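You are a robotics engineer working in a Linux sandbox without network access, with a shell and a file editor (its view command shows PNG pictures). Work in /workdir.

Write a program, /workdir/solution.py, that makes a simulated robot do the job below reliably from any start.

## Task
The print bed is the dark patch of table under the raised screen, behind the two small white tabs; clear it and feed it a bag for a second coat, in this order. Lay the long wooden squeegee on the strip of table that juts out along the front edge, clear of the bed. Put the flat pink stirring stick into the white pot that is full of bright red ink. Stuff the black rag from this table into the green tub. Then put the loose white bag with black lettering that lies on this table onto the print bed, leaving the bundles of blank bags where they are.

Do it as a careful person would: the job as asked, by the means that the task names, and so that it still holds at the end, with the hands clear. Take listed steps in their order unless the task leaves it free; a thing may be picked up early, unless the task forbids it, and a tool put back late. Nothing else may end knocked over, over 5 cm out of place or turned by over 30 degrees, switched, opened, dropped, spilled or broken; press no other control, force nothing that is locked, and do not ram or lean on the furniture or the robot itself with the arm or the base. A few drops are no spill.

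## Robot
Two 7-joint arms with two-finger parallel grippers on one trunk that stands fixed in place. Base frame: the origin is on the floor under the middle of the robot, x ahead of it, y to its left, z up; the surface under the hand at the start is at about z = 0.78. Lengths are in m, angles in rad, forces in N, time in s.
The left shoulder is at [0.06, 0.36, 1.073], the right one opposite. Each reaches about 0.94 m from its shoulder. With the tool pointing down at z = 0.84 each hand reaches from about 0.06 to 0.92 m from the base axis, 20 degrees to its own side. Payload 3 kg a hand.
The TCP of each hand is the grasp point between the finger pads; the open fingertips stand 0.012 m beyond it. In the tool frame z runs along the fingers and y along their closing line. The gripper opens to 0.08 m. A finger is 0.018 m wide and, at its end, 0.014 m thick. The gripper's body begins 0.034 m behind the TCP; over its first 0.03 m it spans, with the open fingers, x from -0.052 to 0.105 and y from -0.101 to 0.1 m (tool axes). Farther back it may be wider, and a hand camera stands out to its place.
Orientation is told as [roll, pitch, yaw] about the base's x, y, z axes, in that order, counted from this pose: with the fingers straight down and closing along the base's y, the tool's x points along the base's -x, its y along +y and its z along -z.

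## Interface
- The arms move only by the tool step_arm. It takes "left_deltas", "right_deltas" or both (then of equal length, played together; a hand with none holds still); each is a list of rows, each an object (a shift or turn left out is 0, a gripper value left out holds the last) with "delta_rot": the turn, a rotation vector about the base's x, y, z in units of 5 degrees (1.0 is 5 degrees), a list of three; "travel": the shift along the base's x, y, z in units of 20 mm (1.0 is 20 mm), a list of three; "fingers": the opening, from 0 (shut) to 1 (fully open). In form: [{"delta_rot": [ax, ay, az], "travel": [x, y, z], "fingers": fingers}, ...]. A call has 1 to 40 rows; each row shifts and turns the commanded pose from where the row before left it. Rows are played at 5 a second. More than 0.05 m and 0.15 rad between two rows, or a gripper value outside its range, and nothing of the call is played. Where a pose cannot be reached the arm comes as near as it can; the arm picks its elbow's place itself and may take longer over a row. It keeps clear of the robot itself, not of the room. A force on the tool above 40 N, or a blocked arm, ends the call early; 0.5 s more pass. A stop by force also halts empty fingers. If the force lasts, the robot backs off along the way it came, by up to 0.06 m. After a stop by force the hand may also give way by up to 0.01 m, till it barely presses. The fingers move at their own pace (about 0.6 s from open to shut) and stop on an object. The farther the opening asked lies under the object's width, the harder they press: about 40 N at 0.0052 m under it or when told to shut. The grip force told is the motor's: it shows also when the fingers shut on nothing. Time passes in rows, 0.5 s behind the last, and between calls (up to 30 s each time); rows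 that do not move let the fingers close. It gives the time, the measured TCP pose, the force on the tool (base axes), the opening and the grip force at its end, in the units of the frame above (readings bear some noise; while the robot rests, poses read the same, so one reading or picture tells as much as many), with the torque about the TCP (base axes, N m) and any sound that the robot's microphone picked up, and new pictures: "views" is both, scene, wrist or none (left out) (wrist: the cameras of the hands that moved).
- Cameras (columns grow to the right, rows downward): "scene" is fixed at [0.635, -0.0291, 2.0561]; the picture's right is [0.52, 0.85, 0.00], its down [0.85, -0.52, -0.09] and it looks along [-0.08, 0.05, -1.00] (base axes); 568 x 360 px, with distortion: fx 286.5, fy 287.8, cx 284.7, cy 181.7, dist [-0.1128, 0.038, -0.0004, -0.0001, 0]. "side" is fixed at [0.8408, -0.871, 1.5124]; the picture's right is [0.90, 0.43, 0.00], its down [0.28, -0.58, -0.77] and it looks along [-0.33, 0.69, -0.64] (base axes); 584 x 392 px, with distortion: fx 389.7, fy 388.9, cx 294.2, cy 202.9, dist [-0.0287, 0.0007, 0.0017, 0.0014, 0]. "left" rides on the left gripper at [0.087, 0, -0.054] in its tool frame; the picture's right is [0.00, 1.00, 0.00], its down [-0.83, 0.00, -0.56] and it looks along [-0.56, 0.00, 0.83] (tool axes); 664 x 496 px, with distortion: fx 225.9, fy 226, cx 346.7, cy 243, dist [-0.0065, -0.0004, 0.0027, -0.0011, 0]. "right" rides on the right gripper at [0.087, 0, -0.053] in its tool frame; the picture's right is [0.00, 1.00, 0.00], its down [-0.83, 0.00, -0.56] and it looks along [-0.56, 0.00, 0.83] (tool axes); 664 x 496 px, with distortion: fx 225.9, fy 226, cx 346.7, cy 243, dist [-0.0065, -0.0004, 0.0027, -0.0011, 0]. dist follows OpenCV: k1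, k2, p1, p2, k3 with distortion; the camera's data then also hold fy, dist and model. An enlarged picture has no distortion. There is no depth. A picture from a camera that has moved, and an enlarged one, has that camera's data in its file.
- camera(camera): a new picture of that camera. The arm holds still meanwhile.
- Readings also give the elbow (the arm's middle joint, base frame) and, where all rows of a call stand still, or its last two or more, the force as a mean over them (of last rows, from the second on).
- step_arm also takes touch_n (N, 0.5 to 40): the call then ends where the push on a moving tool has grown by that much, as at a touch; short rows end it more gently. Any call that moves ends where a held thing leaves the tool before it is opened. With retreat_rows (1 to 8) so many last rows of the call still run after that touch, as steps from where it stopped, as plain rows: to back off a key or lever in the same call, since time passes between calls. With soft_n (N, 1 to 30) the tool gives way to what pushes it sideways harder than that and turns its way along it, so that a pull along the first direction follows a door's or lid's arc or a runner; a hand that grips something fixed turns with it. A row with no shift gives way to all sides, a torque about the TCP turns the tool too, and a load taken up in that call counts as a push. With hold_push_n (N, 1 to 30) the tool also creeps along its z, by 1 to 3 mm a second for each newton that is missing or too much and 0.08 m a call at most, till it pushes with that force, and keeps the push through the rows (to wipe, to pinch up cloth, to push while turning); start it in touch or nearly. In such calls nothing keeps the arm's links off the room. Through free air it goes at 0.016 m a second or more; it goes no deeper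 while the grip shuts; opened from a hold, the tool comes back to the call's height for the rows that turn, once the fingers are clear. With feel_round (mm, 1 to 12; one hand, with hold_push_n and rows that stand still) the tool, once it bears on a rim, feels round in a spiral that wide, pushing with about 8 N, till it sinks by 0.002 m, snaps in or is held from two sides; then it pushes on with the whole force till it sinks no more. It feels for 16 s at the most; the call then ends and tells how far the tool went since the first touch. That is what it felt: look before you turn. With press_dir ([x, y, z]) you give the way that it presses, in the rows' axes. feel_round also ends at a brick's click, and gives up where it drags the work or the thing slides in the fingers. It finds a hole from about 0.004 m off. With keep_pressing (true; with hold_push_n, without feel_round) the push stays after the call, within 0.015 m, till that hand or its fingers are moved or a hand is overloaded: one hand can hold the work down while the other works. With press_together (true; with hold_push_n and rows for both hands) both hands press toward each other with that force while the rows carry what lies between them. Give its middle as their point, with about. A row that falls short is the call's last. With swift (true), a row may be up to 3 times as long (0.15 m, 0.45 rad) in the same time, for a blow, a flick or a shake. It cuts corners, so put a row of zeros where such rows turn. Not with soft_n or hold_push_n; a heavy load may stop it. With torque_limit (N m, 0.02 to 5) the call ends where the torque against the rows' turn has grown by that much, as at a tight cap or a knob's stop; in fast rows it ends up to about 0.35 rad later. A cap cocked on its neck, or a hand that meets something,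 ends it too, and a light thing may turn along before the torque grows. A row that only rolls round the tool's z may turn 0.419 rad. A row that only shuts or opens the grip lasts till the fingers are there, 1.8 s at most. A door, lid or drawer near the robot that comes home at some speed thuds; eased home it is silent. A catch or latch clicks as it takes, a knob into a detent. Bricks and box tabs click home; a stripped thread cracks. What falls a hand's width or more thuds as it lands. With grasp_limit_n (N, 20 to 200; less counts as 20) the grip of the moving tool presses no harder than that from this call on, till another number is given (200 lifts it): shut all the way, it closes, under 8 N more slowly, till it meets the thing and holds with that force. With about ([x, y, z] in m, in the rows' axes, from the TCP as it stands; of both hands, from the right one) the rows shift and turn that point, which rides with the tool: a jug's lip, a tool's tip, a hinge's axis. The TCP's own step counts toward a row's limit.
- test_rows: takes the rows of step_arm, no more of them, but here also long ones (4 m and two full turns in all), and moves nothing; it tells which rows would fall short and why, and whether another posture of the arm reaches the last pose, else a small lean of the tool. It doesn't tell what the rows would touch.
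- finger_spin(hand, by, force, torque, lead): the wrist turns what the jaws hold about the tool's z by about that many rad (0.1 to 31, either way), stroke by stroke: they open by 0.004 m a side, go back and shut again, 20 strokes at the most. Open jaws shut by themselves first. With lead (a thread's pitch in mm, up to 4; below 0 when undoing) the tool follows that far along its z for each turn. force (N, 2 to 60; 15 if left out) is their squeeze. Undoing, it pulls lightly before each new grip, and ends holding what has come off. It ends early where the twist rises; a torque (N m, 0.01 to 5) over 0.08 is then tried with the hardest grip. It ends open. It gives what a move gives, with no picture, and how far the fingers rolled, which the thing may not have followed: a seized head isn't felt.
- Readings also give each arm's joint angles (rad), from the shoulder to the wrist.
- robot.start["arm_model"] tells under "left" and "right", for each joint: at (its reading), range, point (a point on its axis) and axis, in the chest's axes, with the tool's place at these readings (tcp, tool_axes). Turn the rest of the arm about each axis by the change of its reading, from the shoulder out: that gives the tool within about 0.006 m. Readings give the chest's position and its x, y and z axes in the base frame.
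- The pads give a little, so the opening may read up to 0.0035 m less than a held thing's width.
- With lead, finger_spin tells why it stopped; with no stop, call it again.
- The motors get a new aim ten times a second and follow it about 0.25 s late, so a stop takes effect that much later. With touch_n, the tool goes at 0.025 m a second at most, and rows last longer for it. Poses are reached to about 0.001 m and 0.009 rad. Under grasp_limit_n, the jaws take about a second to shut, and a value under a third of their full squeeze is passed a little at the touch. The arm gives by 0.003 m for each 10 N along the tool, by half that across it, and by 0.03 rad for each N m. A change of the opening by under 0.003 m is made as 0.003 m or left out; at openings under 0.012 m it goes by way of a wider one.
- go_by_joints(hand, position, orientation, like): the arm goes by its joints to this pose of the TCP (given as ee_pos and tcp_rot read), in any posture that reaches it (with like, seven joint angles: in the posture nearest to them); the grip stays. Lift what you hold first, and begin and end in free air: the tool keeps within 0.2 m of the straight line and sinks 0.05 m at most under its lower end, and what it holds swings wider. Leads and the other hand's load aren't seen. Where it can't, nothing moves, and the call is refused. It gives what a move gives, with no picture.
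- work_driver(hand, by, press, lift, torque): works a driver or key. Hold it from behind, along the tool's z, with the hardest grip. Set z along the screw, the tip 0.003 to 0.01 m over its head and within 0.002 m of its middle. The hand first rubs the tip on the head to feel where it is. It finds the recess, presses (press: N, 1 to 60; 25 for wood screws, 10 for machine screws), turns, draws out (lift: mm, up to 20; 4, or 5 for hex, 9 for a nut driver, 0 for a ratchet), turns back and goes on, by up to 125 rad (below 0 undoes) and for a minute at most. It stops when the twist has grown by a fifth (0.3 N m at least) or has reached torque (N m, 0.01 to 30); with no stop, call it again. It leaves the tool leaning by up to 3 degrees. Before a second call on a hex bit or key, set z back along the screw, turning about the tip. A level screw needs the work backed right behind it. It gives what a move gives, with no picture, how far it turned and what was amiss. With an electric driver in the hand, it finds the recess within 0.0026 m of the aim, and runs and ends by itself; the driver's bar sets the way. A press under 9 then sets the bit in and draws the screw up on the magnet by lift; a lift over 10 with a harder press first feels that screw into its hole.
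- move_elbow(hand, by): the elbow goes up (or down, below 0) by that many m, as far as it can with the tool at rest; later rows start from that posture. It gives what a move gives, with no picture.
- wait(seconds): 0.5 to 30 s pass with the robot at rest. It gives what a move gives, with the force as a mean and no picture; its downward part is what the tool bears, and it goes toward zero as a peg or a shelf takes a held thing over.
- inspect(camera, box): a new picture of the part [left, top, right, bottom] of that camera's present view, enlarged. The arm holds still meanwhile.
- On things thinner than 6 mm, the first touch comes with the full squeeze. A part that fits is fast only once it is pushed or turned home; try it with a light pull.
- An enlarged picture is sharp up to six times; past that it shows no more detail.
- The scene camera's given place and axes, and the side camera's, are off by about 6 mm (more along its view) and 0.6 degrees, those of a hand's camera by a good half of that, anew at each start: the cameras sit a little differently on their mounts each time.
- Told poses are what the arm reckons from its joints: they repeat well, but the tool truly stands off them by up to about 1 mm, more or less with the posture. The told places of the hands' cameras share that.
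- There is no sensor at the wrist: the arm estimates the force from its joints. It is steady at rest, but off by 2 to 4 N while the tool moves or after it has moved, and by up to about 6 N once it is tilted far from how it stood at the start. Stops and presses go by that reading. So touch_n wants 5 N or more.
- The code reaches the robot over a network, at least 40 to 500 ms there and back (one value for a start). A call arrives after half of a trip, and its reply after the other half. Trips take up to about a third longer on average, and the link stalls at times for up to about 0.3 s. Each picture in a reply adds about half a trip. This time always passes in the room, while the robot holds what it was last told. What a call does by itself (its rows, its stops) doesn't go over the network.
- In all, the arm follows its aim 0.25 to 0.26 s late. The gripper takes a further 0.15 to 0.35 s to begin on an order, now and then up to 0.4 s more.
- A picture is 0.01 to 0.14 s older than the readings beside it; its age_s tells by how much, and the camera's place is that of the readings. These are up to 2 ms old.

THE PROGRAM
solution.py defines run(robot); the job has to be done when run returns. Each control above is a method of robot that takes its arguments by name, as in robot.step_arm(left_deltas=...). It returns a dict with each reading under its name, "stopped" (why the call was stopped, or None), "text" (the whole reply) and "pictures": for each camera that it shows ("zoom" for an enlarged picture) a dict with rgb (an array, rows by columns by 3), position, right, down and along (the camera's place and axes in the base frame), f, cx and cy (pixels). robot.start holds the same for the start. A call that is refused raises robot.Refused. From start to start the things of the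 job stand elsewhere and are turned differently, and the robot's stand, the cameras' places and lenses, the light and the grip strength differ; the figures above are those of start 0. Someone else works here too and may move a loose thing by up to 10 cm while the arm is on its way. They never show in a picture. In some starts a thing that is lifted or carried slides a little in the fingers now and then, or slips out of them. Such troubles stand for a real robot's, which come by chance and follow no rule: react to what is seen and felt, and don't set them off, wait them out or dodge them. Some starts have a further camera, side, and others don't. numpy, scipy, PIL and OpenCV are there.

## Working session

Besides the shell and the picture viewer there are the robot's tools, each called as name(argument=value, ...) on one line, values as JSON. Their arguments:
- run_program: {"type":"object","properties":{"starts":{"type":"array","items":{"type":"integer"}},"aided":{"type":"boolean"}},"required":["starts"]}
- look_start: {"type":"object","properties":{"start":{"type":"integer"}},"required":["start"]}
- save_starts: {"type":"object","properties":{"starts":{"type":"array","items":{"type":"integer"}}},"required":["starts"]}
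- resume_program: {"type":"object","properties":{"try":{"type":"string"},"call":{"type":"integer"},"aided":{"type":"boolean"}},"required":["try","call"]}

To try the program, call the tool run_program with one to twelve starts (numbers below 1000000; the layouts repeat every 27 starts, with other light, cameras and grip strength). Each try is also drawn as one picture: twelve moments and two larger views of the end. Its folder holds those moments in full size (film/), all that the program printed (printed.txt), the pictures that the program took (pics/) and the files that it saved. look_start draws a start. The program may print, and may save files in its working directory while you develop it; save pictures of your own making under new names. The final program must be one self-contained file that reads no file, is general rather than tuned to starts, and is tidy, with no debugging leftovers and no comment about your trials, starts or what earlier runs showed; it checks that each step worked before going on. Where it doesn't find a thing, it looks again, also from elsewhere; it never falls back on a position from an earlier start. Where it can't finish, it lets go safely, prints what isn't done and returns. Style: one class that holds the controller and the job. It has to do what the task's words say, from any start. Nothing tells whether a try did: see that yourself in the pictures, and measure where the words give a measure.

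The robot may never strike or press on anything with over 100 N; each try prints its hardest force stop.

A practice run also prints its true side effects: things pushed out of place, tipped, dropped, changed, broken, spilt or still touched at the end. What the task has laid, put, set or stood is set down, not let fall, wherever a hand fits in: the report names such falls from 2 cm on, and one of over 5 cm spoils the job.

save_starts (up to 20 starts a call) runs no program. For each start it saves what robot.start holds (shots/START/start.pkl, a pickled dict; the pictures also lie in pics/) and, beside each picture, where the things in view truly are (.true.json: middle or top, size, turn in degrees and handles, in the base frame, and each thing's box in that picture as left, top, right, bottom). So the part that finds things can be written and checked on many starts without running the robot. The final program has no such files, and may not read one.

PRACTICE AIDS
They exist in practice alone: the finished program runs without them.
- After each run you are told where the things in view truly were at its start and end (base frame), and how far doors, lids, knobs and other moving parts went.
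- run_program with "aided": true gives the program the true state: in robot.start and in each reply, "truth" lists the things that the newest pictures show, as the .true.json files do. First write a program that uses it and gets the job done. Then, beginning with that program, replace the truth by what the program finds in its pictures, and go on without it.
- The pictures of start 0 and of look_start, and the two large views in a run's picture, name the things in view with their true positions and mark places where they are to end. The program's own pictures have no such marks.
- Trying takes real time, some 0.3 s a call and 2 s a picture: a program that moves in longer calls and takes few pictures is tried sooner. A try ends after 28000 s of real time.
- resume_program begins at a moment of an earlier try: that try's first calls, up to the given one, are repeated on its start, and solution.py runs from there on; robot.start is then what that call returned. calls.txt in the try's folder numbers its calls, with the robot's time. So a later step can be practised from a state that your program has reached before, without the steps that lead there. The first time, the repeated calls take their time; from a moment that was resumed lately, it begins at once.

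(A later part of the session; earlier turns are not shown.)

run_program(starts=[100,101,102,103,104,105,106,107,108,109])

```text
start 100: the program ran to its end; ended at 262 s after 124 calls; force stops 0; side effects: none; picture: runs/031_start100/film.png
truly, at the start (base frame, m): long squeegee middle [0.725, -0.229, 0.821], turned -2.0 degrees; table front strip top [0.375, -0.595, 0.78], turned -90.0 degrees; pink ink stirrer middle [0.761, -0.081, 0.783], turned -60.0 degrees; red ink pot middle [0.485, -0.044, 0.828], turned 171.0 degrees; black rag middle [0.759, -0.332, 0.789], its own corners [[0.69, -0.384, 0.78], [0.823, -0.389, 0.78], [0.83, -0.268, 0.78], [0.678, -0.268, 0.784]], 72% lying open; green tub middle [0.391, -0.6, 0.835], turned -64.0 degrees; freshly printed carrier bag middle [0.763, 0.413, 0.812], its own corners [[0.792, 0.755, 0.819], [0.441, 0.33, 0.78], [0.731, 0.08, 0.78], [1.083, 0.495, 0.782]], 100% lying open; print bed top [0.792, -0.143, 0.78], turned -90.0 degrees
truly, at the end (base frame, m): long squeegee middle [0.376, -0.277, 0.79], turned 89.0 degrees; table front strip top [0.375, -0.595, 0.78], turned -90.0 degrees; pink ink stirrer middle [0.469, -0.054, 0.854], turned 32.0 degrees; red ink pot middle [0.485, -0.044, 0.828], turned 171.0 degrees; black rag middle [0.399, -0.604, 0.809], its own corners [[0.335, -0.615, 0.795], [0.383, -0.656, 0.794], [0.416, -0.651, 0.784], [0.421, -0.575, 0.784]], 27% lying open; green tub middle [0.391, -0.6, 0.835], turned -64.0 degrees; freshly printed carrier bag middle [0.784, -0.135, 0.78], its own corners [[0.58, 0.142, 0.78], [0.588, -0.417, 0.78], [0.988, -0.412, 0.78], [0.98, 0.148, 0.78]], 100% lying open; print bed top [0.792, -0.143, 0.78], turned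 -90.0 degrees
truly, parts that move: printing screen turns from 0 (shut) to 100 (open) degrees: 100 at the start, 100 to 100 on the way, 100 at the end; right wing screw turns from 0 (shut) to 180 (open) degrees: -0 at the start, -0 to -0 on the way, -0 at the end
  [36 74s 113s] note#10 right stick   moved 0.058 4 BIG
  [52 98s 151s] note#13 right tub   moved 0.031 0 BIG
  [80 156s 298s] note#18 right tub   moved 0.034 0 BIG
real 652s, cpu 35s, calls 124, pictures 26, t 262

start 101: the program ran to its end; ended at 266 s after 114 calls; force stops 0; side effects: none; picture: runs/031_start101/film.png
truly, at the start (base frame, m): long squeegee middle [0.542, -0.035, 0.821], turned 32.0 degrees; table front strip top [0.325, -0.545, 0.78], turned -90.0 degrees; pink ink stirrer middle [0.831, 0.028, 0.783], turned 29.0 degrees; red ink pot middle [0.287, 0.057, 0.828], turned 169.0 degrees; black rag middle [0.709, -0.282, 0.789], its own corners [[0.641, -0.334, 0.78], [0.773, -0.339, 0.78], [0.78, -0.217, 0.78], [0.628, -0.218, 0.784]], 72% lying open; green tub middle [0.307, -0.31, 0.835], turned -169.0 degrees; freshly printed carrier bag middle [0.713, 0.463, 0.812], its own corners [[0.742, 0.805, 0.819], [0.391, 0.38, 0.78], [0.681, 0.13, 0.78], [1.033, 0.545, 0.782]], 100% lying open; print bed top [0.742, -0.093, 0.78], turned -90.0 degrees; lid middle [0.727, -0.516, 1.008], turned 4.0 degrees
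truly, at the end (base frame, m): long squeegee middle [0.287, -0.597, 0.79], turned 91.0 degrees; table front strip top [0.325, -0.545, 0.78], turned -90.0 degrees; pink ink stirrer middle [0.274, 0.044, 0.854], turned 46.0 degrees; red ink pot middle [0.287, 0.057, 0.828], turned 169.0 degrees; black rag middle [0.302, -0.314, 0.822], its own corners [[0.264, -0.33, 0.786], [0.303, -0.361, 0.784], [0.326, -0.321, 0.784], [0.322, -0.303, 0.784]], 20% lying open; green tub middle [0.307, -0.31, 0.835], turned -169.0 degrees; freshly printed carrier bag middle [0.752, -0.097, 0.78], its own corners [[0.547, 0.179, 0.78], [0.558, -0.381, 0.78], [0.958, -0.373, 0.78], [0.947, 0.186, 0.78]], 100% lying open; print bed top [0.742, -0.093, 0.78], turned -90.0 degrees
truly, parts that move: printing screen turns from 0 (shut) to 100 (open) degrees: 100 at the start, 100 to 100 on the way, 100 at the end; middle wing screw turns from 0 (shut) to 180 (open) degrees: -0 at the start, -0 to -0 on the way, -0 at the end; right wing screw turns from 0 (shut) to 180 (open) degrees: -0 at the start, -0 to -0 on the way, -0 at the end
  [9 20s 46s] thought 10.3s before test_rows
real 660s, cpu 35s, calls 114, pictures 23, t 265

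start 102: the program ran to its end; ended at 256 s after 120 calls; force stops 0; side effects: none; picture: runs/031_start102/film.png
truly, at the start (base frame, m): long squeegee middle [0.551, 0.032, 0.822], turned -29.0 degrees; pink ink stirrer middle [0.844, -0.008, 0.783], turned 15.0 degrees; red ink pot middle [0.316, -0.081, 0.828], turned -96.0 degrees; black rag middle [0.709, -0.282, 0.789], its own corners [[0.641, -0.334, 0.78], [0.773, -0.339, 0.78], [0.78, -0.217, 0.78], [0.628, -0.218, 0.784]], 72% lying open; green tub middle [0.276, -0.449, 0.835], turned -86.0 degrees; freshly printed carrier bag middle [0.713, 0.463, 0.812], its own corners [[0.742, 0.805, 0.819], [0.391, 0.38, 0.78], [0.681, 0.13, 0.78], [1.033, 0.545, 0.782]], 100% lying open; print bed top [0.742, -0.093, 0.78], turned -90.0 degrees; lid middle [0.727, -0.516, 1.008], turned 4.0 degrees; large thinner bottle middle [0.727, -0.516, 0.896], turned 4.0 degrees; green ink pot middle [0.625, -0.55, 0.828], turned -50.0 degrees
truly, at the end (base frame, m): long squeegee middle [0.337, -0.713, 0.79], turned -86.0 degrees; table front strip top [0.325, -0.545, 0.78], turned -90.0 degrees; pink ink stirrer middle [0.301, -0.092, 0.854], turned 34.0 degrees; red ink pot middle [0.316, -0.081, 0.828], turned -96.0 degrees; black rag middle [0.274, -0.451, 0.803], its own corners [[0.296, -0.478, 0.784], [0.25, -0.426, 0.784], [0.225, -0.431, 0.814], [0.247, -0.437, 0.784]], 31% lying open; green tub middle [0.276, -0.449, 0.835], turned -86.0 degrees; freshly printed carrier bag middle [0.744, -0.085, 0.78], its own corners [[0.536, 0.189, 0.78], [0.553, -0.37, 0.78], [0.952, -0.359, 0.78], [0.936, 0.201, 0.78]], 100% lying open; print bed top [0.742, -0.093, 0.78], turned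 -90.0 degrees
truly, parts that move: printing screen turns from 0 (shut) to 100 (open) degrees: 100 at the start, 100 to 100 on the way, 100 at the end
  [7 13s 41s] thought 10.9s before test_rows
  [77 154s 299s] note#17 right tub NOT SEEN 
real 660s, cpu 39s, calls 120, pictures 25, t 256

start 103: the program ran to its end; ended at 317 s after 127 calls; force stops 0; side effects: none; picture: runs/031_start103/film.png
truly, at the start (base frame, m): long squeegee middle [0.732, -0.029, 0.821], turned -154.0 degrees; table front strip top [0.325, -0.445, 0.78], turned -90.0 degrees; pink ink stirrer middle [0.896, 0.144, 0.783], turned 126.0 degrees; red ink pot middle [0.31, 0.207, 0.828], turned -122.0 degrees; black rag middle [0.709, -0.182, 0.789], its own corners [[0.64, -0.234, 0.78], [0.773, -0.239, 0.78], [0.78, -0.118, 0.78], [0.628, -0.118, 0.784]], 72% lying open; green tub middle [0.426, -0.089, 0.835], turned -110.0 degrees; freshly printed carrier bag middle [0.713, 0.563, 0.812], its own corners [[0.742, 0.905, 0.819], [0.391, 0.48, 0.78], [0.681, 0.23, 0.78], [1.033, 0.645, 0.782]], 100% lying open; print bed top [0.742, 0.007, 0.78], turned -90.0 degrees; lid middle [0.727, -0.416, 1.008], turned 4.0 degrees; large thinner bottle middle [0.727, -0.416, 0.896], turned 4.0 degrees
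truly, at the end (base frame, m): long squeegee middle [0.323, -0.367, 0.79], turned -90.0 degrees; table front strip top [0.325, -0.445, 0.78], turned -90.0 degrees; pink ink stirrer middle [0.293, 0.21, 0.854], turned 166.0 degrees; red ink pot middle [0.31, 0.207, 0.828], turned -122.0 degrees; black rag middle [0.421, -0.093, 0.818], its own corners [[0.365, -0.081, 0.834], [0.468, -0.125, 0.785], [0.467, -0.106, 0.784], [0.413, -0.044, 0.785]], 28% lying open; green tub middle [0.426, -0.089, 0.835], turned -110.0 degrees; freshly printed carrier bag middle [0.751, 0.003, 0.78], its own corners [[0.551, 0.283, 0.78], [0.552, -0.277, 0.78], [0.951, -0.277, 0.78], [0.951, 0.283, 0.78]], 100% lying open; print bed top [0.742, 0.007, 0.78], turned -90.0 degrees
truly, parts that move: printing screen turns from 0 (shut) to 100 (open) degrees: 100 at the start, 100 to 100 on the way, 100 at the end; middle wing screw turns from 0 (shut) to 180 (open) degrees: -0 at the start, -0 to -0 on the way, -0 at the end
  [9 21s 44s] thought 10.9s before test_rows
real 778s, cpu 38s, calls 127, pictures 25, t 316

start 104: the program ran to its end; ended at 238 s after 116 calls; force stops 0; side effects: none; picture: runs/031_start104/film.png
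truly, at the start (base frame, m): long squeegee middle [0.7, -0.054, 0.821], turned 162.0 degrees; table front strip top [0.375, -0.645, 0.78], turned -90.0 degrees; pink ink stirrer middle [0.793, -0.208, 0.783], turned -25.0 degrees; red ink pot middle [0.295, -0.056, 0.828], turned 111.0 degrees; black rag middle [0.759, -0.382, 0.789], its own corners [[0.69, -0.434, 0.78], [0.823, -0.439, 0.78], [0.83, -0.318, 0.78], [0.678, -0.318, 0.784]], 72% lying open; green tub middle [0.374, -0.331, 0.835], turned -65.0 degrees; freshly printed carrier bag middle [0.763, 0.363, 0.812], its own corners [[0.792, 0.705, 0.819], [0.441, 0.28, 0.78], [0.731, 0.03, 0.78], [1.083, 0.445, 0.782]], 100% lying open; print bed top [0.792, -0.193, 0.78], turned -90.0 degrees
truly, at the end (base frame, m): long squeegee middle [0.387, -0.685, 0.79], turned -90.0 degrees; table front strip top [0.375, -0.645, 0.78], turned -90.0 degrees; pink ink stirrer middle [0.279, -0.065, 0.854], turned 30.0 degrees; red ink pot middle [0.295, -0.056, 0.828], turned 111.0 degrees; black rag middle [0.368, -0.335, 0.813], its own corners [[0.311, -0.325, 0.874], [0.375, -0.388, 0.786], [0.41, -0.35, 0.785], [0.365, -0.303, 0.784]], 25% lying open; green tub middle [0.374, -0.331, 0.835], turned -65.0 degrees; freshly printed carrier bag middle [0.797, -0.196, 0.781], its own corners [[0.585, 0.074, 0.78], [0.613, -0.485, 0.78], [1.009, -0.467, 0.78], [0.985, 0.092, 0.78]], 100% lying open; print bed top [0.792, -0.193, 0.78], turned -90.0 degrees
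truly, parts that move: printing screen turns from 0 (shut) to 100 (open) degrees: 100 at the start, 100 to 100 on the way, 100 at the end; right wing screw turns from 0 (shut) to 180 (open) degrees: -0 at the start, -0 to -0 on the way, -0 at the end
  [9 17s 40s] thought 9.9s before test_rows
real 623s, cpu 33s, calls 116, pictures 23, t 237

start 105: the program ran to its end; ended at 267 s after 126 calls; force stops 0; side effects: none; picture: runs/031_start105/film.png
truly, at the start (base frame, m): long squeegee middle [0.532, -0.229, 0.821], turned -3.0 degrees; table front strip top [0.325, -0.645, 0.78], turned -90.0 degrees; pink ink stirrer middle [0.933, -0.186, 0.783], turned 47.0 degrees; red ink pot middle [0.379, 0.05, 0.828], turned 82.0 degrees; black rag middle [0.709, -0.382, 0.789], its own corners [[0.641, -0.434, 0.78], [0.773, -0.439, 0.78], [0.78, -0.317, 0.78], [0.628, -0.318, 0.784]], 72% lying open; green tub middle [0.377, -0.467, 0.835], turned 163.0 degrees; freshly printed carrier bag middle [0.713, 0.363, 0.812], its own corners [[0.742, 0.705, 0.819], [0.391, 0.28, 0.78], [0.681, 0.03, 0.78], [1.033, 0.445, 0.782]], 100% lying open; print bed top [0.742, -0.193, 0.78], turned -90.0 degrees; lid middle [0.727, -0.616, 1.008], turned 4.0 degrees; large thinner bottle middle [0.727, -0.616, 0.896], turned 4.0 degrees; green ink pot middle [0.625, -0.65, 0.828], turned -50.0 degrees
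truly, at the end (base frame, m): long squeegee middle [0.312, -0.197, 0.79], turned -90.0 degrees; table front strip top [0.325, -0.645, 0.78], turned -90.0 degrees; pink ink stirrer middle [0.365, 0.038, 0.855], turned 32.0 degrees; red ink pot middle [0.379, 0.05, 0.828], turned 82.0 degrees; black rag middle [0.388, -0.464, 0.813], its own corners [[0.328, -0.492, 0.803], [0.422, -0.43, 0.812], [0.427, -0.427, 0.877], [0.339, -0.424, 0.798]], 29% lying open; green tub middle [0.377, -0.467, 0.835], turned 163.0 degrees; freshly printed carrier bag middle [0.743, -0.199, 0.78], its own corners [[0.538, 0.078, 0.78], [0.548, -0.482, 0.78], [0.948, -0.475, 0.78], [0.938, 0.084, 0.78]], 100% lying open; print bed top [0.742, -0.193, 0.78], turned -90.0 degrees
truly, parts that move: printing screen turns from 0 (shut) to 100 (open) degrees: 100 at the start, 100 to 100 on the way, 100 at the end; middle wing screw turns from 0 (shut) to 180 (open) degrees: -0 at the start, -0 to -0 on the way, -0 at the end
real 645s, cpu 29s, calls 126, pictures 26, t 267

start 106: the program ran to its end; ended at 256 s after 120 calls; force stops 0; side effects: none; picture: runs/031_start106/film.png
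truly, at the start (base frame, m): long squeegee middle [0.581, 0.129, 0.821], turned -23.0 degrees; table front strip top [0.325, -0.345, 0.78], turned -90.0 degrees; pink ink stirrer middle [0.916, 0.244, 0.783], turned 12.0 degrees; red ink pot middle [0.285, 0.146, 0.828], turned 7.0 degrees; black rag middle [0.709, -0.082, 0.789], its own corners [[0.641, -0.134, 0.78], [0.773, -0.139, 0.78], [0.78, -0.018, 0.78], [0.628, -0.018, 0.784]], 72% lying open; green tub middle [0.394, -0.098, 0.835], turned -88.0 degrees; freshly printed carrier bag middle [0.713, 0.663, 0.812], its own corners [[0.742, 1.005, 0.819], [0.391, 0.58, 0.78], [0.681, 0.33, 0.78], [1.033, 0.745, 0.782]], 100% lying open; print bed top [0.742, 0.107, 0.78], turned -90.0 degrees; lid middle [0.727, -0.316, 1.008], turned 4.0 degrees
truly, at the end (base frame, m): long squeegee middle [0.282, -0.429, 0.79], turned -91.0 degrees; table front strip top [0.325, -0.345, 0.78], turned -90.0 degrees; pink ink stirrer middle [0.269, 0.155, 0.854], turned -30.0 degrees; red ink pot middle [0.285, 0.146, 0.828], turned 7.0 degrees; black rag middle [0.394, -0.096, 0.804], its own corners [[0.361, -0.092, 0.784], [0.42, -0.127, 0.793], [0.405, -0.045, 0.784], [0.389, -0.093, 0.784]], 27% lying open; green tub middle [0.394, -0.098, 0.835], turned -88.0 degrees; freshly printed carrier bag middle [0.74, 0.102, 0.781], its own corners [[0.536, 0.379, 0.78], [0.546, -0.181, 0.78], [0.944, -0.175, 0.78], [0.936, 0.385, 0.78]], 100% lying open; print bed top [0.742, 0.107, 0.78], turned -90.0 degrees
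truly, parts that move: printing screen turns from 0 (shut) to 100 (open) degrees: 100 at the start, 100 to 100 on the way, 100 at the end; middle wing screw turns from 0 (shut) to 180 (open) degrees: -0 at the start, -0 to -0 on the way, -0 at the end; right wing screw turns from 0 (shut) to 180 (open) degrees: -0 at the start, -0 to -0 on the way, -0 at the end
  [9 19s 43s] thought 12.0s before step_arm
  [110 227s 496s] note#22 left pot   moved 0.032 0 BIG
real 624s, cpu 34s, calls 120, pictures 24, t 256

start 107: the program ran to its end; ended at 200 s after 121 calls; force stops 0; side effects: none; picture: runs/031_start107/film.png
truly, at the start (base frame, m): long squeegee middle [0.637, -0.094, 0.822], turned -88.0 degrees; table front strip top [0.425, -0.595, 0.78], turned -90.0 degrees; pink ink stirrer middle [0.887, -0.157, 0.783], turned -36.0 degrees; red ink pot middle [0.518, -0.069, 0.828], turned 32.0 degrees; black rag middle [0.809, -0.332, 0.789], its own corners [[0.741, -0.384, 0.78], [0.873, -0.389, 0.78], [0.88, -0.267, 0.78], [0.728, -0.268, 0.784]], 72% lying open; green tub middle [0.479, -0.533, 0.835], turned -45.0 degrees; freshly printed carrier bag middle [0.813, 0.413, 0.812], its own corners [[0.842, 0.755, 0.819], [0.491, 0.33, 0.78], [0.781, 0.08, 0.78], [1.133, 0.495, 0.782]], 100% lying open; print bed top [0.842, -0.143, 0.78], turned -90.0 degrees; lid middle [0.827, -0.566, 1.008], turned 4.0 degrees; green ink pot middle [0.725, -0.6, 0.828], turned -50.0 degrees; large thinner bottle middle [0.827, -0.566, 0.896], turned 4.0 degrees
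truly, at the end (base frame, m): long squeegee middle [0.395, -0.269, 0.79], turned -89.0 degrees; table front strip top [0.425, -0.595, 0.78], turned -90.0 degrees; pink ink stirrer middle [0.887, -0.157, 0.783], turned -36.0 degrees; red ink pot middle [0.518, -0.069, 0.828], turned 32.0 degrees; black rag middle [0.809, -0.332, 0.789], its own corners [[0.741, -0.384, 0.78], [0.873, -0.389, 0.78], [0.88, -0.267, 0.78], [0.728, -0.268, 0.784]], 72% lying open; green tub middle [0.479, -0.533, 0.835], turned -45.0 degrees; freshly printed carrier bag middle [0.813, 0.413, 0.812], its own corners [[0.842, 0.755, 0.819], [0.491, 0.33, 0.78], [0.781, 0.08, 0.78], [1.133, 0.495, 0.782]], 100% lying open; print bed top [0.842, -0.143, 0.78], turned -90.0 degrees
, 0.812, -0.618, 1.733, -0.3, 0.553, -0.003] t: 180.0 | left_ee_pos: [0.3641, -0.2771, 0.8539] | left_tcp_rot: [0.613, -0.002, -1.571] | left_force: [-
laying the squeegee on the front strip: the left hand did not get where it was to go
  [105 182s 235s] MOVE FAILED left 0.963 1.261 goal [0.319, 0.852, 0.167, -0.517, 0.0, 0.0] span 0.44 q [1.74, 0.812, -0.618, 1.733, -0.3, 0.553, -0.003] t: 182.2 | left_ee_pos: [0.3641, -0.2771, 0.8539] | left_tcp_rot: [0.613, -0.002, -1.571] | left_force: [-
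taking the hands clear: the left hand did not get where it was to go
  [108 185s 238s] MOVE FAILED left 0.963 1.261 goal [0.319, 0.852, 0.167, -0.517, 0.0, 0.0] span 0.44 q [1.74, 0.812, -0.618, 1.733, -0.3, 0.553, -0.003] t: 185.4 | left_ee_pos: [0.3641, -0.2771, 0.8539] | left_tcp_rot: [0.613, -0.002, -1.571] | left_force: [-
taking the hands clear: the left hand did not get where it was to go
  [111 189s 240s] MOVE FAILED left 0.963 1.261 goal [0.319, 0.852, 0.167, -0.517, 0.0, 0.0] span 0.44 q [1.74, 0.812, -0.618, 1.733, -0.3, 0.553, -0.003] t: 188.7 | left_ee_pos: [0.3641, -0.2771, 0.8539] | left_tcp_rot: [0.613, -0.002, -1.571] | left_force: [-
taking the hands clear: the left hand did not get where it was to go
  [114 192s 243s] MOVE FAILED left 0.963 1.261 goal [0.319, 0.852, 0.167, -0.517, 0.0, 0.0] span 0.44 q [1.74, 0.812, -0.618, 1.733, -0.3, 0.553, -0.003] t: 191.9 | left_ee_pos: [0.3641, -0.2771, 0.8539] | left_tcp_rot: [0.613, -0.002, -1.571] | left_force: [-
taking the hands clear: the left hand did not get where it was to go
  [117 195s 246s] MOVE FAILED left 0.963 1.261 goal [0.319, 0.852, 0.167, -0.517, 0.0, 0.0] span 0.44 q [1.74, 0.812, -0.618, 1.733, -0.3, 0.553, -0.003] t: 195.1 | left_ee_pos: [0.3641, -0.2771, 0.8539] | left_tcp_rot: [0.613, -0.002, -1.571] | left_force: [-
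taking the hands clear: the left hand did not get where it was to go
  [120 198s 250s] MOVE FAILED left 0.963 1.261 goal [0.319, 0.852, 0.167, -0.517, 0.0, 0.0] span 0.44 q [1.74, 0.812, -0.618, 1.733, -0.3, 0.553, -0.003] t: 198.4 | left_ee_pos: [0.3641, -0.2771, 0.8539] | left_tcp_rot: [0.613, -0.002, -1.571] | left_force: [-
taking the hands clear: the left hand did not get where it was to go
Not done: laying the squeegee on the front strip
Not done: putting the stick into the red ink
Not done: stuffing the rag into the green tub
Not done: putting the bag onto the print bed
Not done: checking that all has stayed in place
real 251s, cpu 21s, calls 121, pictures 10, t 199

start 108: the program ran to its end; ended at 247 s after 117 calls; force stops 0; side effects: none; picture: runs/031_start108/film.png
truly, at the start (base frame, m): long squeegee middle [0.552, -0.03, 0.822], turned -64.0 degrees; table front strip top [0.325, -0.545, 0.78], turned -90.0 degrees; pink ink stirrer middle [0.858, -0.181, 0.783], turned 2.0 degrees; red ink pot middle [0.319, -0.066, 0.828], turned -12.0 degrees; black rag middle [0.709, -0.282, 0.789], its own corners [[0.641, -0.334, 0.78], [0.773, -0.339, 0.78], [0.78, -0.217, 0.78], [0.628, -0.218, 0.784]], 72% lying open; green tub middle [0.449, -0.369, 0.835], turned -146.0 degrees; freshly printed carrier bag middle [0.713, 0.463, 0.812], its own corners [[0.742, 0.805, 0.819], [0.391, 0.38, 0.78], [0.681, 0.13, 0.78], [1.033, 0.545, 0.782]], 100% lying open; print bed top [0.742, -0.093, 0.78], turned -90.0 degrees; lid middle [0.727, -0.516, 1.008], turned 4.0 degrees; large thinner bottle middle [0.727, -0.516, 0.896], turned 4.0 degrees; green ink pot middle [0.625, -0.55, 0.828], turned -50.0 degrees; black ink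 pot middle [0.53, -0.695, 0.823], turned 30.0 degrees; red tool tin middle [0.85, -0.503, 0.865], turned -85.0 degrees; stained mixing pot middle [0.735, -0.65, 0.823], turned 70.0 degrees; lid middle [0.84, -0.635, 0.883], turned -110.0 degrees; tin lid middle [0.664, -0.752, 0.862], turned -121.0 degrees
truly, at the end (base frame, m): long squeegee middle [0.288, -0.602, 0.79], turned -88.0 degrees; table front strip top [0.325, -0.545, 0.78], turned -90.0 degrees; pink ink stirrer middle [0.304, -0.076, 0.854], turned 33.0 degrees; red ink pot middle [0.319, -0.066, 0.828], turned -12.0 degrees; black rag middle [0.45, -0.369, 0.818], its own corners [[0.395, -0.382, 0.789], [0.435, -0.388, 0.788], [0.47, -0.336, 0.784], [0.455, -0.314, 0.785]], 25% lying open; green tub middle [0.449, -0.369, 0.835], turned -146.0 degrees; freshly printed carrier bag middle [0.758, -0.093, 0.78], its own corners [[0.561, 0.189, 0.78], [0.554, -0.371, 0.78], [0.954, -0.376, 0.78], [0.961, 0.184, 0.78]], 100% lying open; print bed top [0.742, -0.093, 0.78], turned -90.0 degrees
truly, parts that move: printing screen turns from 0 (shut) to 100 (open) degrees: 100 at the start, 100 to 100 on the way, 100 at the end
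  [7 13s 40s] thought 10.7s before test_rows
real 615s, cpu 34s, calls 117, pictures 25, t 247

start 109: the program ran to its end; ended at 339 s after 151 calls; force stops 0; side effects: none; picture: runs/031_start109/film.png
truly, at the start (base frame, m): long squeegee middle [0.561, -0.09, 0.822], turned -62.0 degrees; table front strip top [0.325, -0.595, 0.78], turned -90.0 degrees; pink ink stirrer middle [0.862, 0.014, 0.783], turned 150.0 degrees; red ink pot middle [0.299, -0.168, 0.828], turned 76.0 degrees; black rag middle [0.709, -0.332, 0.789], its own corners [[0.641, -0.384, 0.78], [0.773, -0.389, 0.78], [0.78, -0.267, 0.78], [0.628, -0.268, 0.784]], 72% lying open; green tub middle [0.447, -0.47, 0.835], turned 173.0 degrees; freshly printed carrier bag middle [0.713, 0.413, 0.812], its own corners [[0.742, 0.755, 0.819], [0.391, 0.33, 0.78], [0.681, 0.08, 0.78], [1.033, 0.495, 0.782]], 100% lying open; print bed top [0.742, -0.143, 0.78], turned -90.0 degrees; lid middle [0.727, -0.566, 1.008], turned 4.0 degrees
truly, at the end (base frame, m): long squeegee middle [0.301, -0.715, 0.79], turned -89.0 degrees; table front strip top [0.325, -0.595, 0.78], turned -90.0 degrees; pink ink stirrer middle [0.288, -0.154, 0.854], turned 136.0 degrees; red ink pot middle [0.299, -0.168, 0.828], turned 76.0 degrees; black rag middle [0.46, -0.47, 0.807], its own corners [[0.406, -0.504, 0.787], [0.466, -0.518, 0.806], [0.492, -0.433, 0.812], [0.419, -0.42, 0.795]], 33% lying open; green tub middle [0.447, -0.47, 0.835], turned 173.0 degrees; freshly printed carrier bag middle [0.749, -0.149, 0.78], its own corners [[0.549, 0.131, 0.78], [0.55, -0.429, 0.78], [0.95, -0.429, 0.78], [0.949, 0.131, 0.78]], 100% lying open; print bed top [0.742, -0.143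, 0.78], turned -90.0 degrees
truly, parts that move: printing screen turns from 0 (shut) to 100 (open) degrees: 100 at the start, 100 to 100 on the way, 100 at the end; middle wing screw turns from 0 (shut) to 180 (open) degrees: -0 at the start, -0 to -0 on the way, -0 at the end
  [9 20s 45s] thought 10.3s before test_rows
  [45 103s 153s] STOP stopped in row 3 (left hand): the held thing left the tool; the commanded pose is now the measured one
  [45 103s 153s] MOVE FAILED left 0.001 0.006 goal [0.81, -0.397, -0.218, -2.493, -0.0, 0.518] span 0.637 q [0.283, 0.913, 0.134, 1.443, -0.042, 0.272, -3.3] t: 102.9 | left_ee_pos: [0.8067, 0.0474, 0.8547] | left_tcp_rot: [-0.002, 0.524, 2.608] | left_force: 
putting the stick into the red ink: what the left hand held has slipped out of it
real 784s, cpu 44s, calls 151, pictures 30, t 338
```

```bash
cd /workdir; head -40 runs/031_start107/trace.txt | cut -c1-700; sed -n 1,50p runs/031_start107/calls.txt | cut -c1-260
```

```text
  [7 16s 21s] note#4 right pot  
  [7 16s 21s] note#4 right tub  
  [7 16s 23s] note#4 right squeegee   up
  [7 16s 23s] note#4 right stick  
  [7 16s 24s] note#4 right rag  
  [7 16s 26s] note#4 right bag   at [-0.039, 0.55, 50.086]
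  [7 16s 26s] table [0.838, -0.148, -0.094] None corr [0.001, 0.011, 0.004]
Done: finding the things
  [8 16s 42s] plan squeegee right [0.63, 0.38] -> [0.35, 0.54]  3.9s
  [11 30s 50s] note#5 right squeegee   moved 0.011 0 up
  [13 35s 56s] note#6 right squeegee   moved 0.004 1 up
  [15 42s 62s] feel short 0.0009 z 0.8464 F [0.5, 0.0, -0.7]
  [16 44s 64s] take squeegee 0.0239 0.8465
  [17 45s 66s] STOP stopped in row 3 (right hand): the held thing left the tool; the commanded pose is now the measured one
  [17 45s 66s] MOVE FAILED right 0.001 0.002 goal [0.634, 0.427, -0.191, 0.401, 0.0, 0.0] span 0.546 q [0.171, 0.515, 0.276, 1.885, -0.195, 0.766, -1.063] t: 45.1 | left_ee_pos: [0.2703, 0.5997, 1.24] | left_tcp_rot: [0.003, -0.002, -0.445] | left_force: [-0.5, 0.0, 1.1] | left_torque: [-0.09, -0.08, -0.15] | left_width: 0.08 | left_gripper_force: 0.1 | left_joint angles: [-0.047, -0.894, -0.483, 2.286, -0.374, 1.677, -0.853] | left_elbow: [-0.1421, 0.3891, 1.3279] | right_ee_pos: [0.6372, -0.0967, 0.8815] | right_tcp_rot: [0.0, 0.0, 1.616] | right_force: [-0.6, 0.5, -1.
laying the squeegee on the front strip: what the right hand held has slipped out of it
  [21 60s 81s] joints right [0.215, 0.358, 0.044, 0.998, 0.051, 2.032, 0.283]
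  [22 60s 87s] note#7 right squeegee   up
  [24 73s 106s] joints right [-0.796, -0.742, -0.033, 2.307, -0.017, 1.576, -1.271]
  [25 76s 108s] joints left [-0.778, -0.747, -0.045, 2.311, -0.031, 1.569, -1.262]
  [26 76s 109s] plan squeegee left [0.73, -0.08] -> [0.71, 0.32]  3.3s
  [29 84s 117s] joints left [0.93, 0.511, -0.087, 1.508, -0.4, 1.098, -1.538]
  [30 84s 119s] note#8 left squeegee   moved 0.016 0 up
  [32 89s 125s] note#9 left squeegee   moved 0.004 1 up
  [34 96s 132s] feel short 0.0009 z 0.8451 F [-0.6, 1.9, 1.6]
  [35 97s 134s] take squeegee 0.0242 0.8456
  [40 110s 156s] feel short 0.0162 z 0.8353 F [0.0, 0.8, -0.6]
  [43 116s 164s] MOVE FAILED left 0.146 0.000 goal [0.699, -1.148, -0.076, 0.363, 0.613, -0.002] span 0.577 q [1.74, 0.815, -0.618, 1.733, -0.3, 0.552, -0.002] t: 115.6 | left_ee_pos: [0.364, -0.2771, 0.8525] | left_tcp_rot: [0.613, -0.002, -1.571] | left_force: [-0.9, -1.1, 1.0] | left_torque: [0.09, -0.07, -0.27] | left_width: 0.0794 | left_gripper_force: 0.1 | left_joint angles: [1.74, 0.815, -0.618, 1.733, -0.3, 0.552, -0.002] | left_elbow: [0.0599, 0.0801, 1.2412] | left hand out of reach, approached as far as the arm can: row 2 (row 2: the arm would meet the other a
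laying the squeegee on the front strip: the left hand did not get where it was to go
  [45 118s 167s] MOVE FAILED left 0.963 1.261 goal [0.319, 0.852, 0.167, -0.517, 0.0, 0.0] span 0.44 q [1.74, 0.812, -0.618, 1.733, -0.3, 0.553, -0.003] t: 117.8 | left_ee_pos: [0.364, -0.2771, 0.854] | left_tcp_rot: [0.613, -0.002, -1.571] | left_force: [-1.0, -1.6, 0.8] | left_torque: [0.11, 0.01, -0.28] | left_width: 0.0794 | left_gripper_force: 0.0 | left_joint angles: [1.74, 0.812, -0.618, 1.733, -0.3, 0.553, -0.003] | left_elbow: [0.061, 0.0802, 1.242] | left hand out of reach, approached as far as the arm can: row 1 (row 1: the arm would meet the other arm; 
taking the hands clear: the left hand did not get where it was to go
  [48 121s 170s] MOVE FAILED left 0.963 1.261 goal [0.319, 0.852, 0.167, -0.517, 0.0, 0.0] span 0.44 q [1.74, 0.812, -0.618, 1.733, -0.3, 0.553, -0.003] t: 120.9 | left_ee_pos: [0.3641, -0.2771, 0.8539] | left_tcp_rot: [0.613, -0.002, -1.571] | left_force: [-1.0, -1.6, 0.8] | left_torque: [0.09, 0.03, -0.27] | left_width: 0.0794 | left_gripper_force: 0.0 | left_joint angles: [1.74, 0.812, -0.618, 1.733, -0.3, 0.553, -0.003] | left_elbow: [0.061, 0.0802, 1.242] | left hand out of reach, approached as far as the arm can: row 1 (row 1: the arm would meet the other arm
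taking the hands clear: the left hand did not get where it was to go
  [51 124s 174s] MOVE FAILED left 0.963 1.261 goal [0.319, 0.852, 0.167, -0.517, 0.0, 0.0] span 0.44 q [1.74, 0.812, -0.618, 1.733, -0.3, 0.553, -0.003] t: 124.2 | left_ee_pos: [0.3641, -0.2771, 0.8539] | left_tcp_rot: [0.613, -0.002, -1.571] | left_force: [-0.9, -1.6, 0.8] | left_torque: [0.11, 0.01, -0.28] | left_width: 0.0794 | left_gripper_force: 0.1 | left_joint angles: [1.74, 0.812, -0.618, 1.733, -0.3, 0.553, -0.003] | left_elbow: [0.061, 0.0802, 1.242] | left hand out of reach, approached as far as the arm can: row 1 (row 1: the arm would meet the other arm
taking the hands clear: the left hand did not get where it was to go
  [53 126s 176s] MOVE FAILED left 0.963 1.261 goal [0.319, 0.852, 0.167, -0.517, 0.0, 0.0] span 0.44 q [1.74, 0.812, -0.618, 1.733, -0.3, 0.553, -0.003] t: 126.4 | left_ee_pos: [0.3641, -0.2771, 0.8539] | left_tcp_rot: [0.613, -0.002, -1.571] | left_force: [-0.9, -1.6, 0.8] | left_torque: [0.12, 0.02, -0.28] | left_width: 0.0794 | left_gripper_force: 0.1 | left_joint angles: [1.74, 0.812, -0.618, 1.733, -0.3, 0.553, -0.003] | left_elbow: [0.061, 0.0802, 1.242] | left hand out of reach, approached as far as the arm can: row 1 (row 1: the arm would meet the other arm
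laying the squeegee on the front strip: the left hand did not get where it was to go
  [55 128s 178s] MOVE FAILED left 0.963 1.261 goal [0.319, 0.852, 0.167, -0.517, 0.0, 0.0] span 0.44 q [1.74, 0.812, -0.618, 1.733, -0.3, 0.553, -0.003] t: 128.5 | left_ee_pos: [0.3641, -0.2771, 0.8539] | left_tcp_rot: [0.613, -0.002, -1.571] | left_force: [-0.9, -1.7, 0.8] | left_torque: [0.12, 0.02, -0.27] | left_width: 0.0794 | left_gripper_force: 0.1 | left_joint angles: [1.74, 0.812, -0.618, 1.733, -0.3, 0.553, -0.003] | left_elbow: [0.061, 0.0802, 1.242] | left hand out of reach, approached as far as the arm can: row 1 (row 1: the arm would meet the other arm
taking the hands clear: the left hand did not get where it was to go
  [58 132s 182s] MOVE FAILED left 0.963 1.261 goal [0.319, 0.852, 0.167, -0.517, 0.0, 0.0] span 0.44 q [1.74, 0.812, -0.618, 1.733, -0.3, 0.553, -0.003] t: 131.6 | left_ee_pos: [0.3641, -0.2771, 0.8539] | left_tcp_rot: [0.613, -0.002, -1.571] | left_force: [-1.0, -1.7, 0.7] | left_torque: [0.11, 0.0, -0.27] | left_width: 0.0794 | left_gripper_force: 0.0 | left_joint angles: [1.74, 0.812, -0.618, 1.733, -0.3, 0.553, -0.003] | left_elbow: [0.061, 0.0802, 1.242] | left hand out of reach, approached as far as the arm can: row 1 (row 1: the arm would meet the other arm;
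1 4.8 s step_arm
2 7.9 s step_arm
3 8.3 s camera
4 8.8 s camera
5 9.5 s camera
6 15.5 s step_arm
7 15.8 s camera
8 25.1 s test_rows
9 25.6 s test_rows
10 30.4 s step_arm
11 30.8 s camera
12 34.7 s step_arm
13 35.0 s camera
14 37.5 s step_arm
15 41.9 s step_arm
16 43.6 s step_arm
17 45.1 s step_arm
18 47.5 s step_arm
19 53.1 s step_arm
20 57.8 s step_arm
21 59.6 s go_by_joints
22 59.9 s camera
23 70.4 s step_arm
24 73.2 s go_by_joints
25 75.5 s go_by_joints
26 75.9 s test_rows
27 76.4 s test_rows
28 82.3 s step_arm
29 84.5 s go_by_joints
30 84.9 s camera
31 88.9 s step_arm
32 89.2 s camera
33 91.3 s step_arm
34 95.7 s step_arm
35 97.3 s step_arm
36 98.8 s step_arm
37 103.3 s step_arm
38 103.7 s camera
39 108.2 s step_arm
40 109.7 s step_arm
41 110.7 s step_arm
42 114.4 s step_arm
43 115.6 s step_arm
44 116.7 s step_arm
45 117.8 s step_arm
46 118.8 s step_arm
47 119.9 s step_arm
48 120.9 s step_arm
49 122.0 s step_arm
50 123.1 s step_arm
```

View /workdir/runs/031_start107/film.png

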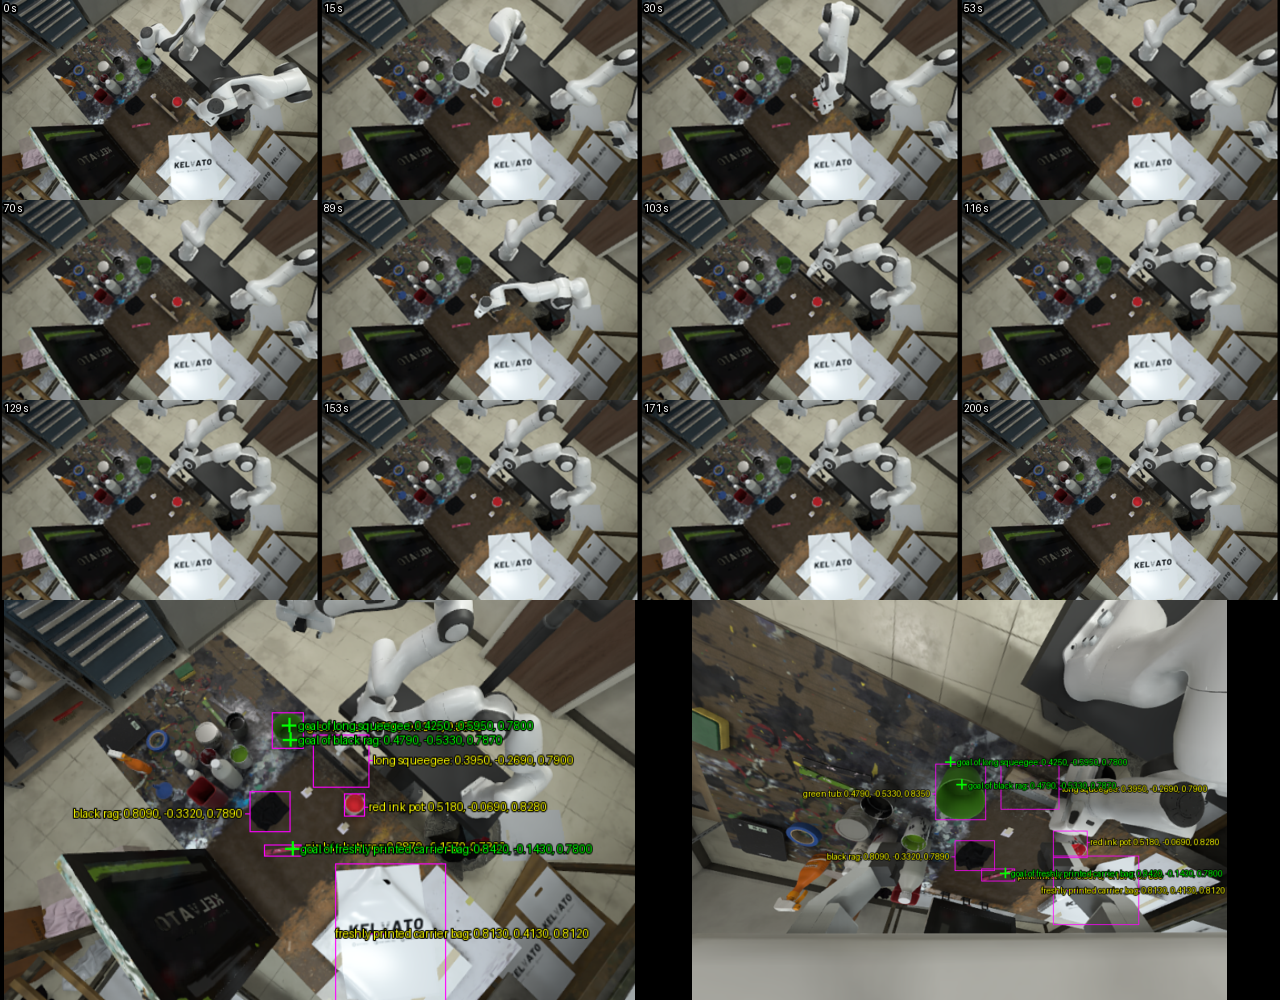

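```bash
cd /workdir; grep -h "meet the other" runs/*/trace.txt | cut -c1-900 | sed 's/.*left_elbow/elbow/' | sort | uniq -c | sort -rn | head; grep -h "TEST" runs/0{26,28,31}*/trace.txt | sed 's/.*TEST//' | cut -c1-160 | sed 's/[0-9]\+/N/g' | sort | uniq -c | sort -rn | head; cat dev/p3.py
```

```text
     16 elbow: [0.061, 0.0802, 1.242] | left hand out of reach, approached as far as the arm can: row 1 (row 1: the arm would meet the other arm
     13 elbow: [0.061, 0.0802, 1.242] | left hand out of reach, approached as far as the arm can: row 1 (row 1: the arm would meet the other arm;
      1 elbow: [0.061, 0.0802, 1.242] | left hand out of reach, approached as far as the arm can: row 1 (row 1: the arm would meet the other arm; 
      1 elbow: [0.0599, 0.0801, 1.2412] | left hand out of reach, approached as far as the arm can: row 2 (row 2: the arm would meet the other a
      1   [17 35s 47s] TEST left hand would fall short: row 30, 31 (row 30: the arm would meet the other arm; short by 0.027 m and 0.0 rad; no clear posture reaches the last pose
      1   [16 35s 45s] TEST left hand would fall short: row 29, 30, 31 (row 29: the arm would meet the other arm; short by 0.038 m and 0.105 rad; no clear posture reaches the las
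      1   [15 35s 44s] TEST left hand would fall short: row 27, 28, 29 (row 27: the arm would meet the other arm; short by 0.047 m and 0.122 rad; no clear posture reaches the las
      1   [14 43s 65s] TEST left hand would fall short: row 25, 26, 27 (row 25: the arm would meet the other arm; short by 0.053 m and 0.105 rad; no clear posture reaches the las
      1   [14 35s 43s] TEST left hand would fall short: row 26, 27, 28, 29 (row 26: the arm would meet the other arm; short by 0.012 m and 0.035 rad; no clear posture reaches the
      1   [13 43s 64s] TEST left hand would fall short: row 26, 27, 28 (row 26: the arm would meet the other arm; short by 0.046 m and 0.14 rad; no clear posture reaches the last
      2  left hand would fall short: row N, N, N, N (row N: the arm would meet the other arm; short by N.N m and N.N rad; no clear posture reaches the
      2  left hand would fall short: row N, N, N (row N: the arm would meet the other arm; short by N.N m and N.N rad; no clear posture reaches the las
      1  left hand would fall short: row N, N, N (row N: the arm would meet the other arm; short by N.N m and N.N rad; no clear posture reaches the last
from off import *
seed=int(sys.argv[2]); rng=np.random.default_rng(seed)
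def outline_pts(j,name):
    if name=='squeegee': P=j.squeegee_points(j.upright)
    elif name=='stick': P=j.stick_points()
    elif name=='rag': P=grid(spread(.075,5),spread(.06,5),0)
    else: P=np.c_[circle(POT[0] if name=='pot' else TUB[0]),np.zeros(24)]
    return P*(1,1,0)
def perturb(j,name):
    for _ in range(200):
        a=rng.uniform(0,2*PI); d=rng.uniform(.05,.1); p=shift(d*np.cos(a),d*np.sin(a))@j.at[name]@turn('z',rng.uniform(-.3,.3))
        P=carried(p,outline_pts(j,name))
        if clearance(P,j.blocks([name])[2:]).min()>0.005 and within_any(TOP,j.on_table(P)).all(): j.at[name]=p; return
for n in eval(sys.argv[1]):
    j=layout(n); out=[]; t=time.time()
    who=rng.choice(['squeegee','stick','rag','pot','tub']) if seed else None
    if who: perturb(j,who)
    for k in range(3):
        c=j.plan_squeegee()
        if c is None: out.append('SQ NONE'); j.at.pop('squeegee'); break
        h,g,r=c; left=raised(r,-.03)@relative(g,j.at['squeegee']); tipped=left[2,2]<.9
        if tipped:
            side = left[:2, 2] / np.linalg.norm(left[:2, 2]); j.at["squeegee"] = frame(*(left[:2, 3] + 0.025 * side), np.arctan2(-side[0], side[1]),TABLE_Z); j.upright=False
        else: j.at['squeegee']=frame(*place_of(left),TABLE_Z)
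        out.append('sq %s r%.2f>%.2f %s'%(h[0],to_polar(h,g)[0],to_polar(h,r)[0],np.round(j.on_table(j.at['squeegee'][None,:3,3])[0,:2],2))); j.park()
        if j.squeegee_is_laid(): break
    c=j.plan_stick()
    if c is None: out.append('STICK NONE')
    else:
        h,g,r=c; ih=relative(j.at['stick'],g); out.append('st %s r%.2f>%.2f x%.3f lean%.0f room%.3f'%(h[0],to_polar(h,g)[0],to_polar(h,r)[0],ih[0,3],np.arccos(-g[2,2])/DEG,j.room(h,g[None],skip=['stick'],opening=STICK_OPENING)[0]))
        j.dipped=True; j.at['pot']=frame(*j.at['pot'][:2,3],np.arctan2(*(r[:2,3]-j.at['pot'][:2,3])[::-1]),TABLE_Z)
    j.at.pop('stick'); j.park()
    c=j.plan_rag()
    if c is None: out.append('RAG NONE')
    else:
        h,g,r=c; out.append('rag %s r%.2f>%.2f off%.3f lean%.0f z%.3f'%(h[0],to_polar(h,g)[0],to_polar(h,r)[0],np.linalg.norm((g-j.at['rag'])[:2,3]),np.arccos(-g[2,2])/DEG,r[2,3]-.12))
    print(n,who,'%.0fs'%(time.time()-t),' | '.join(out),flush=True)
```

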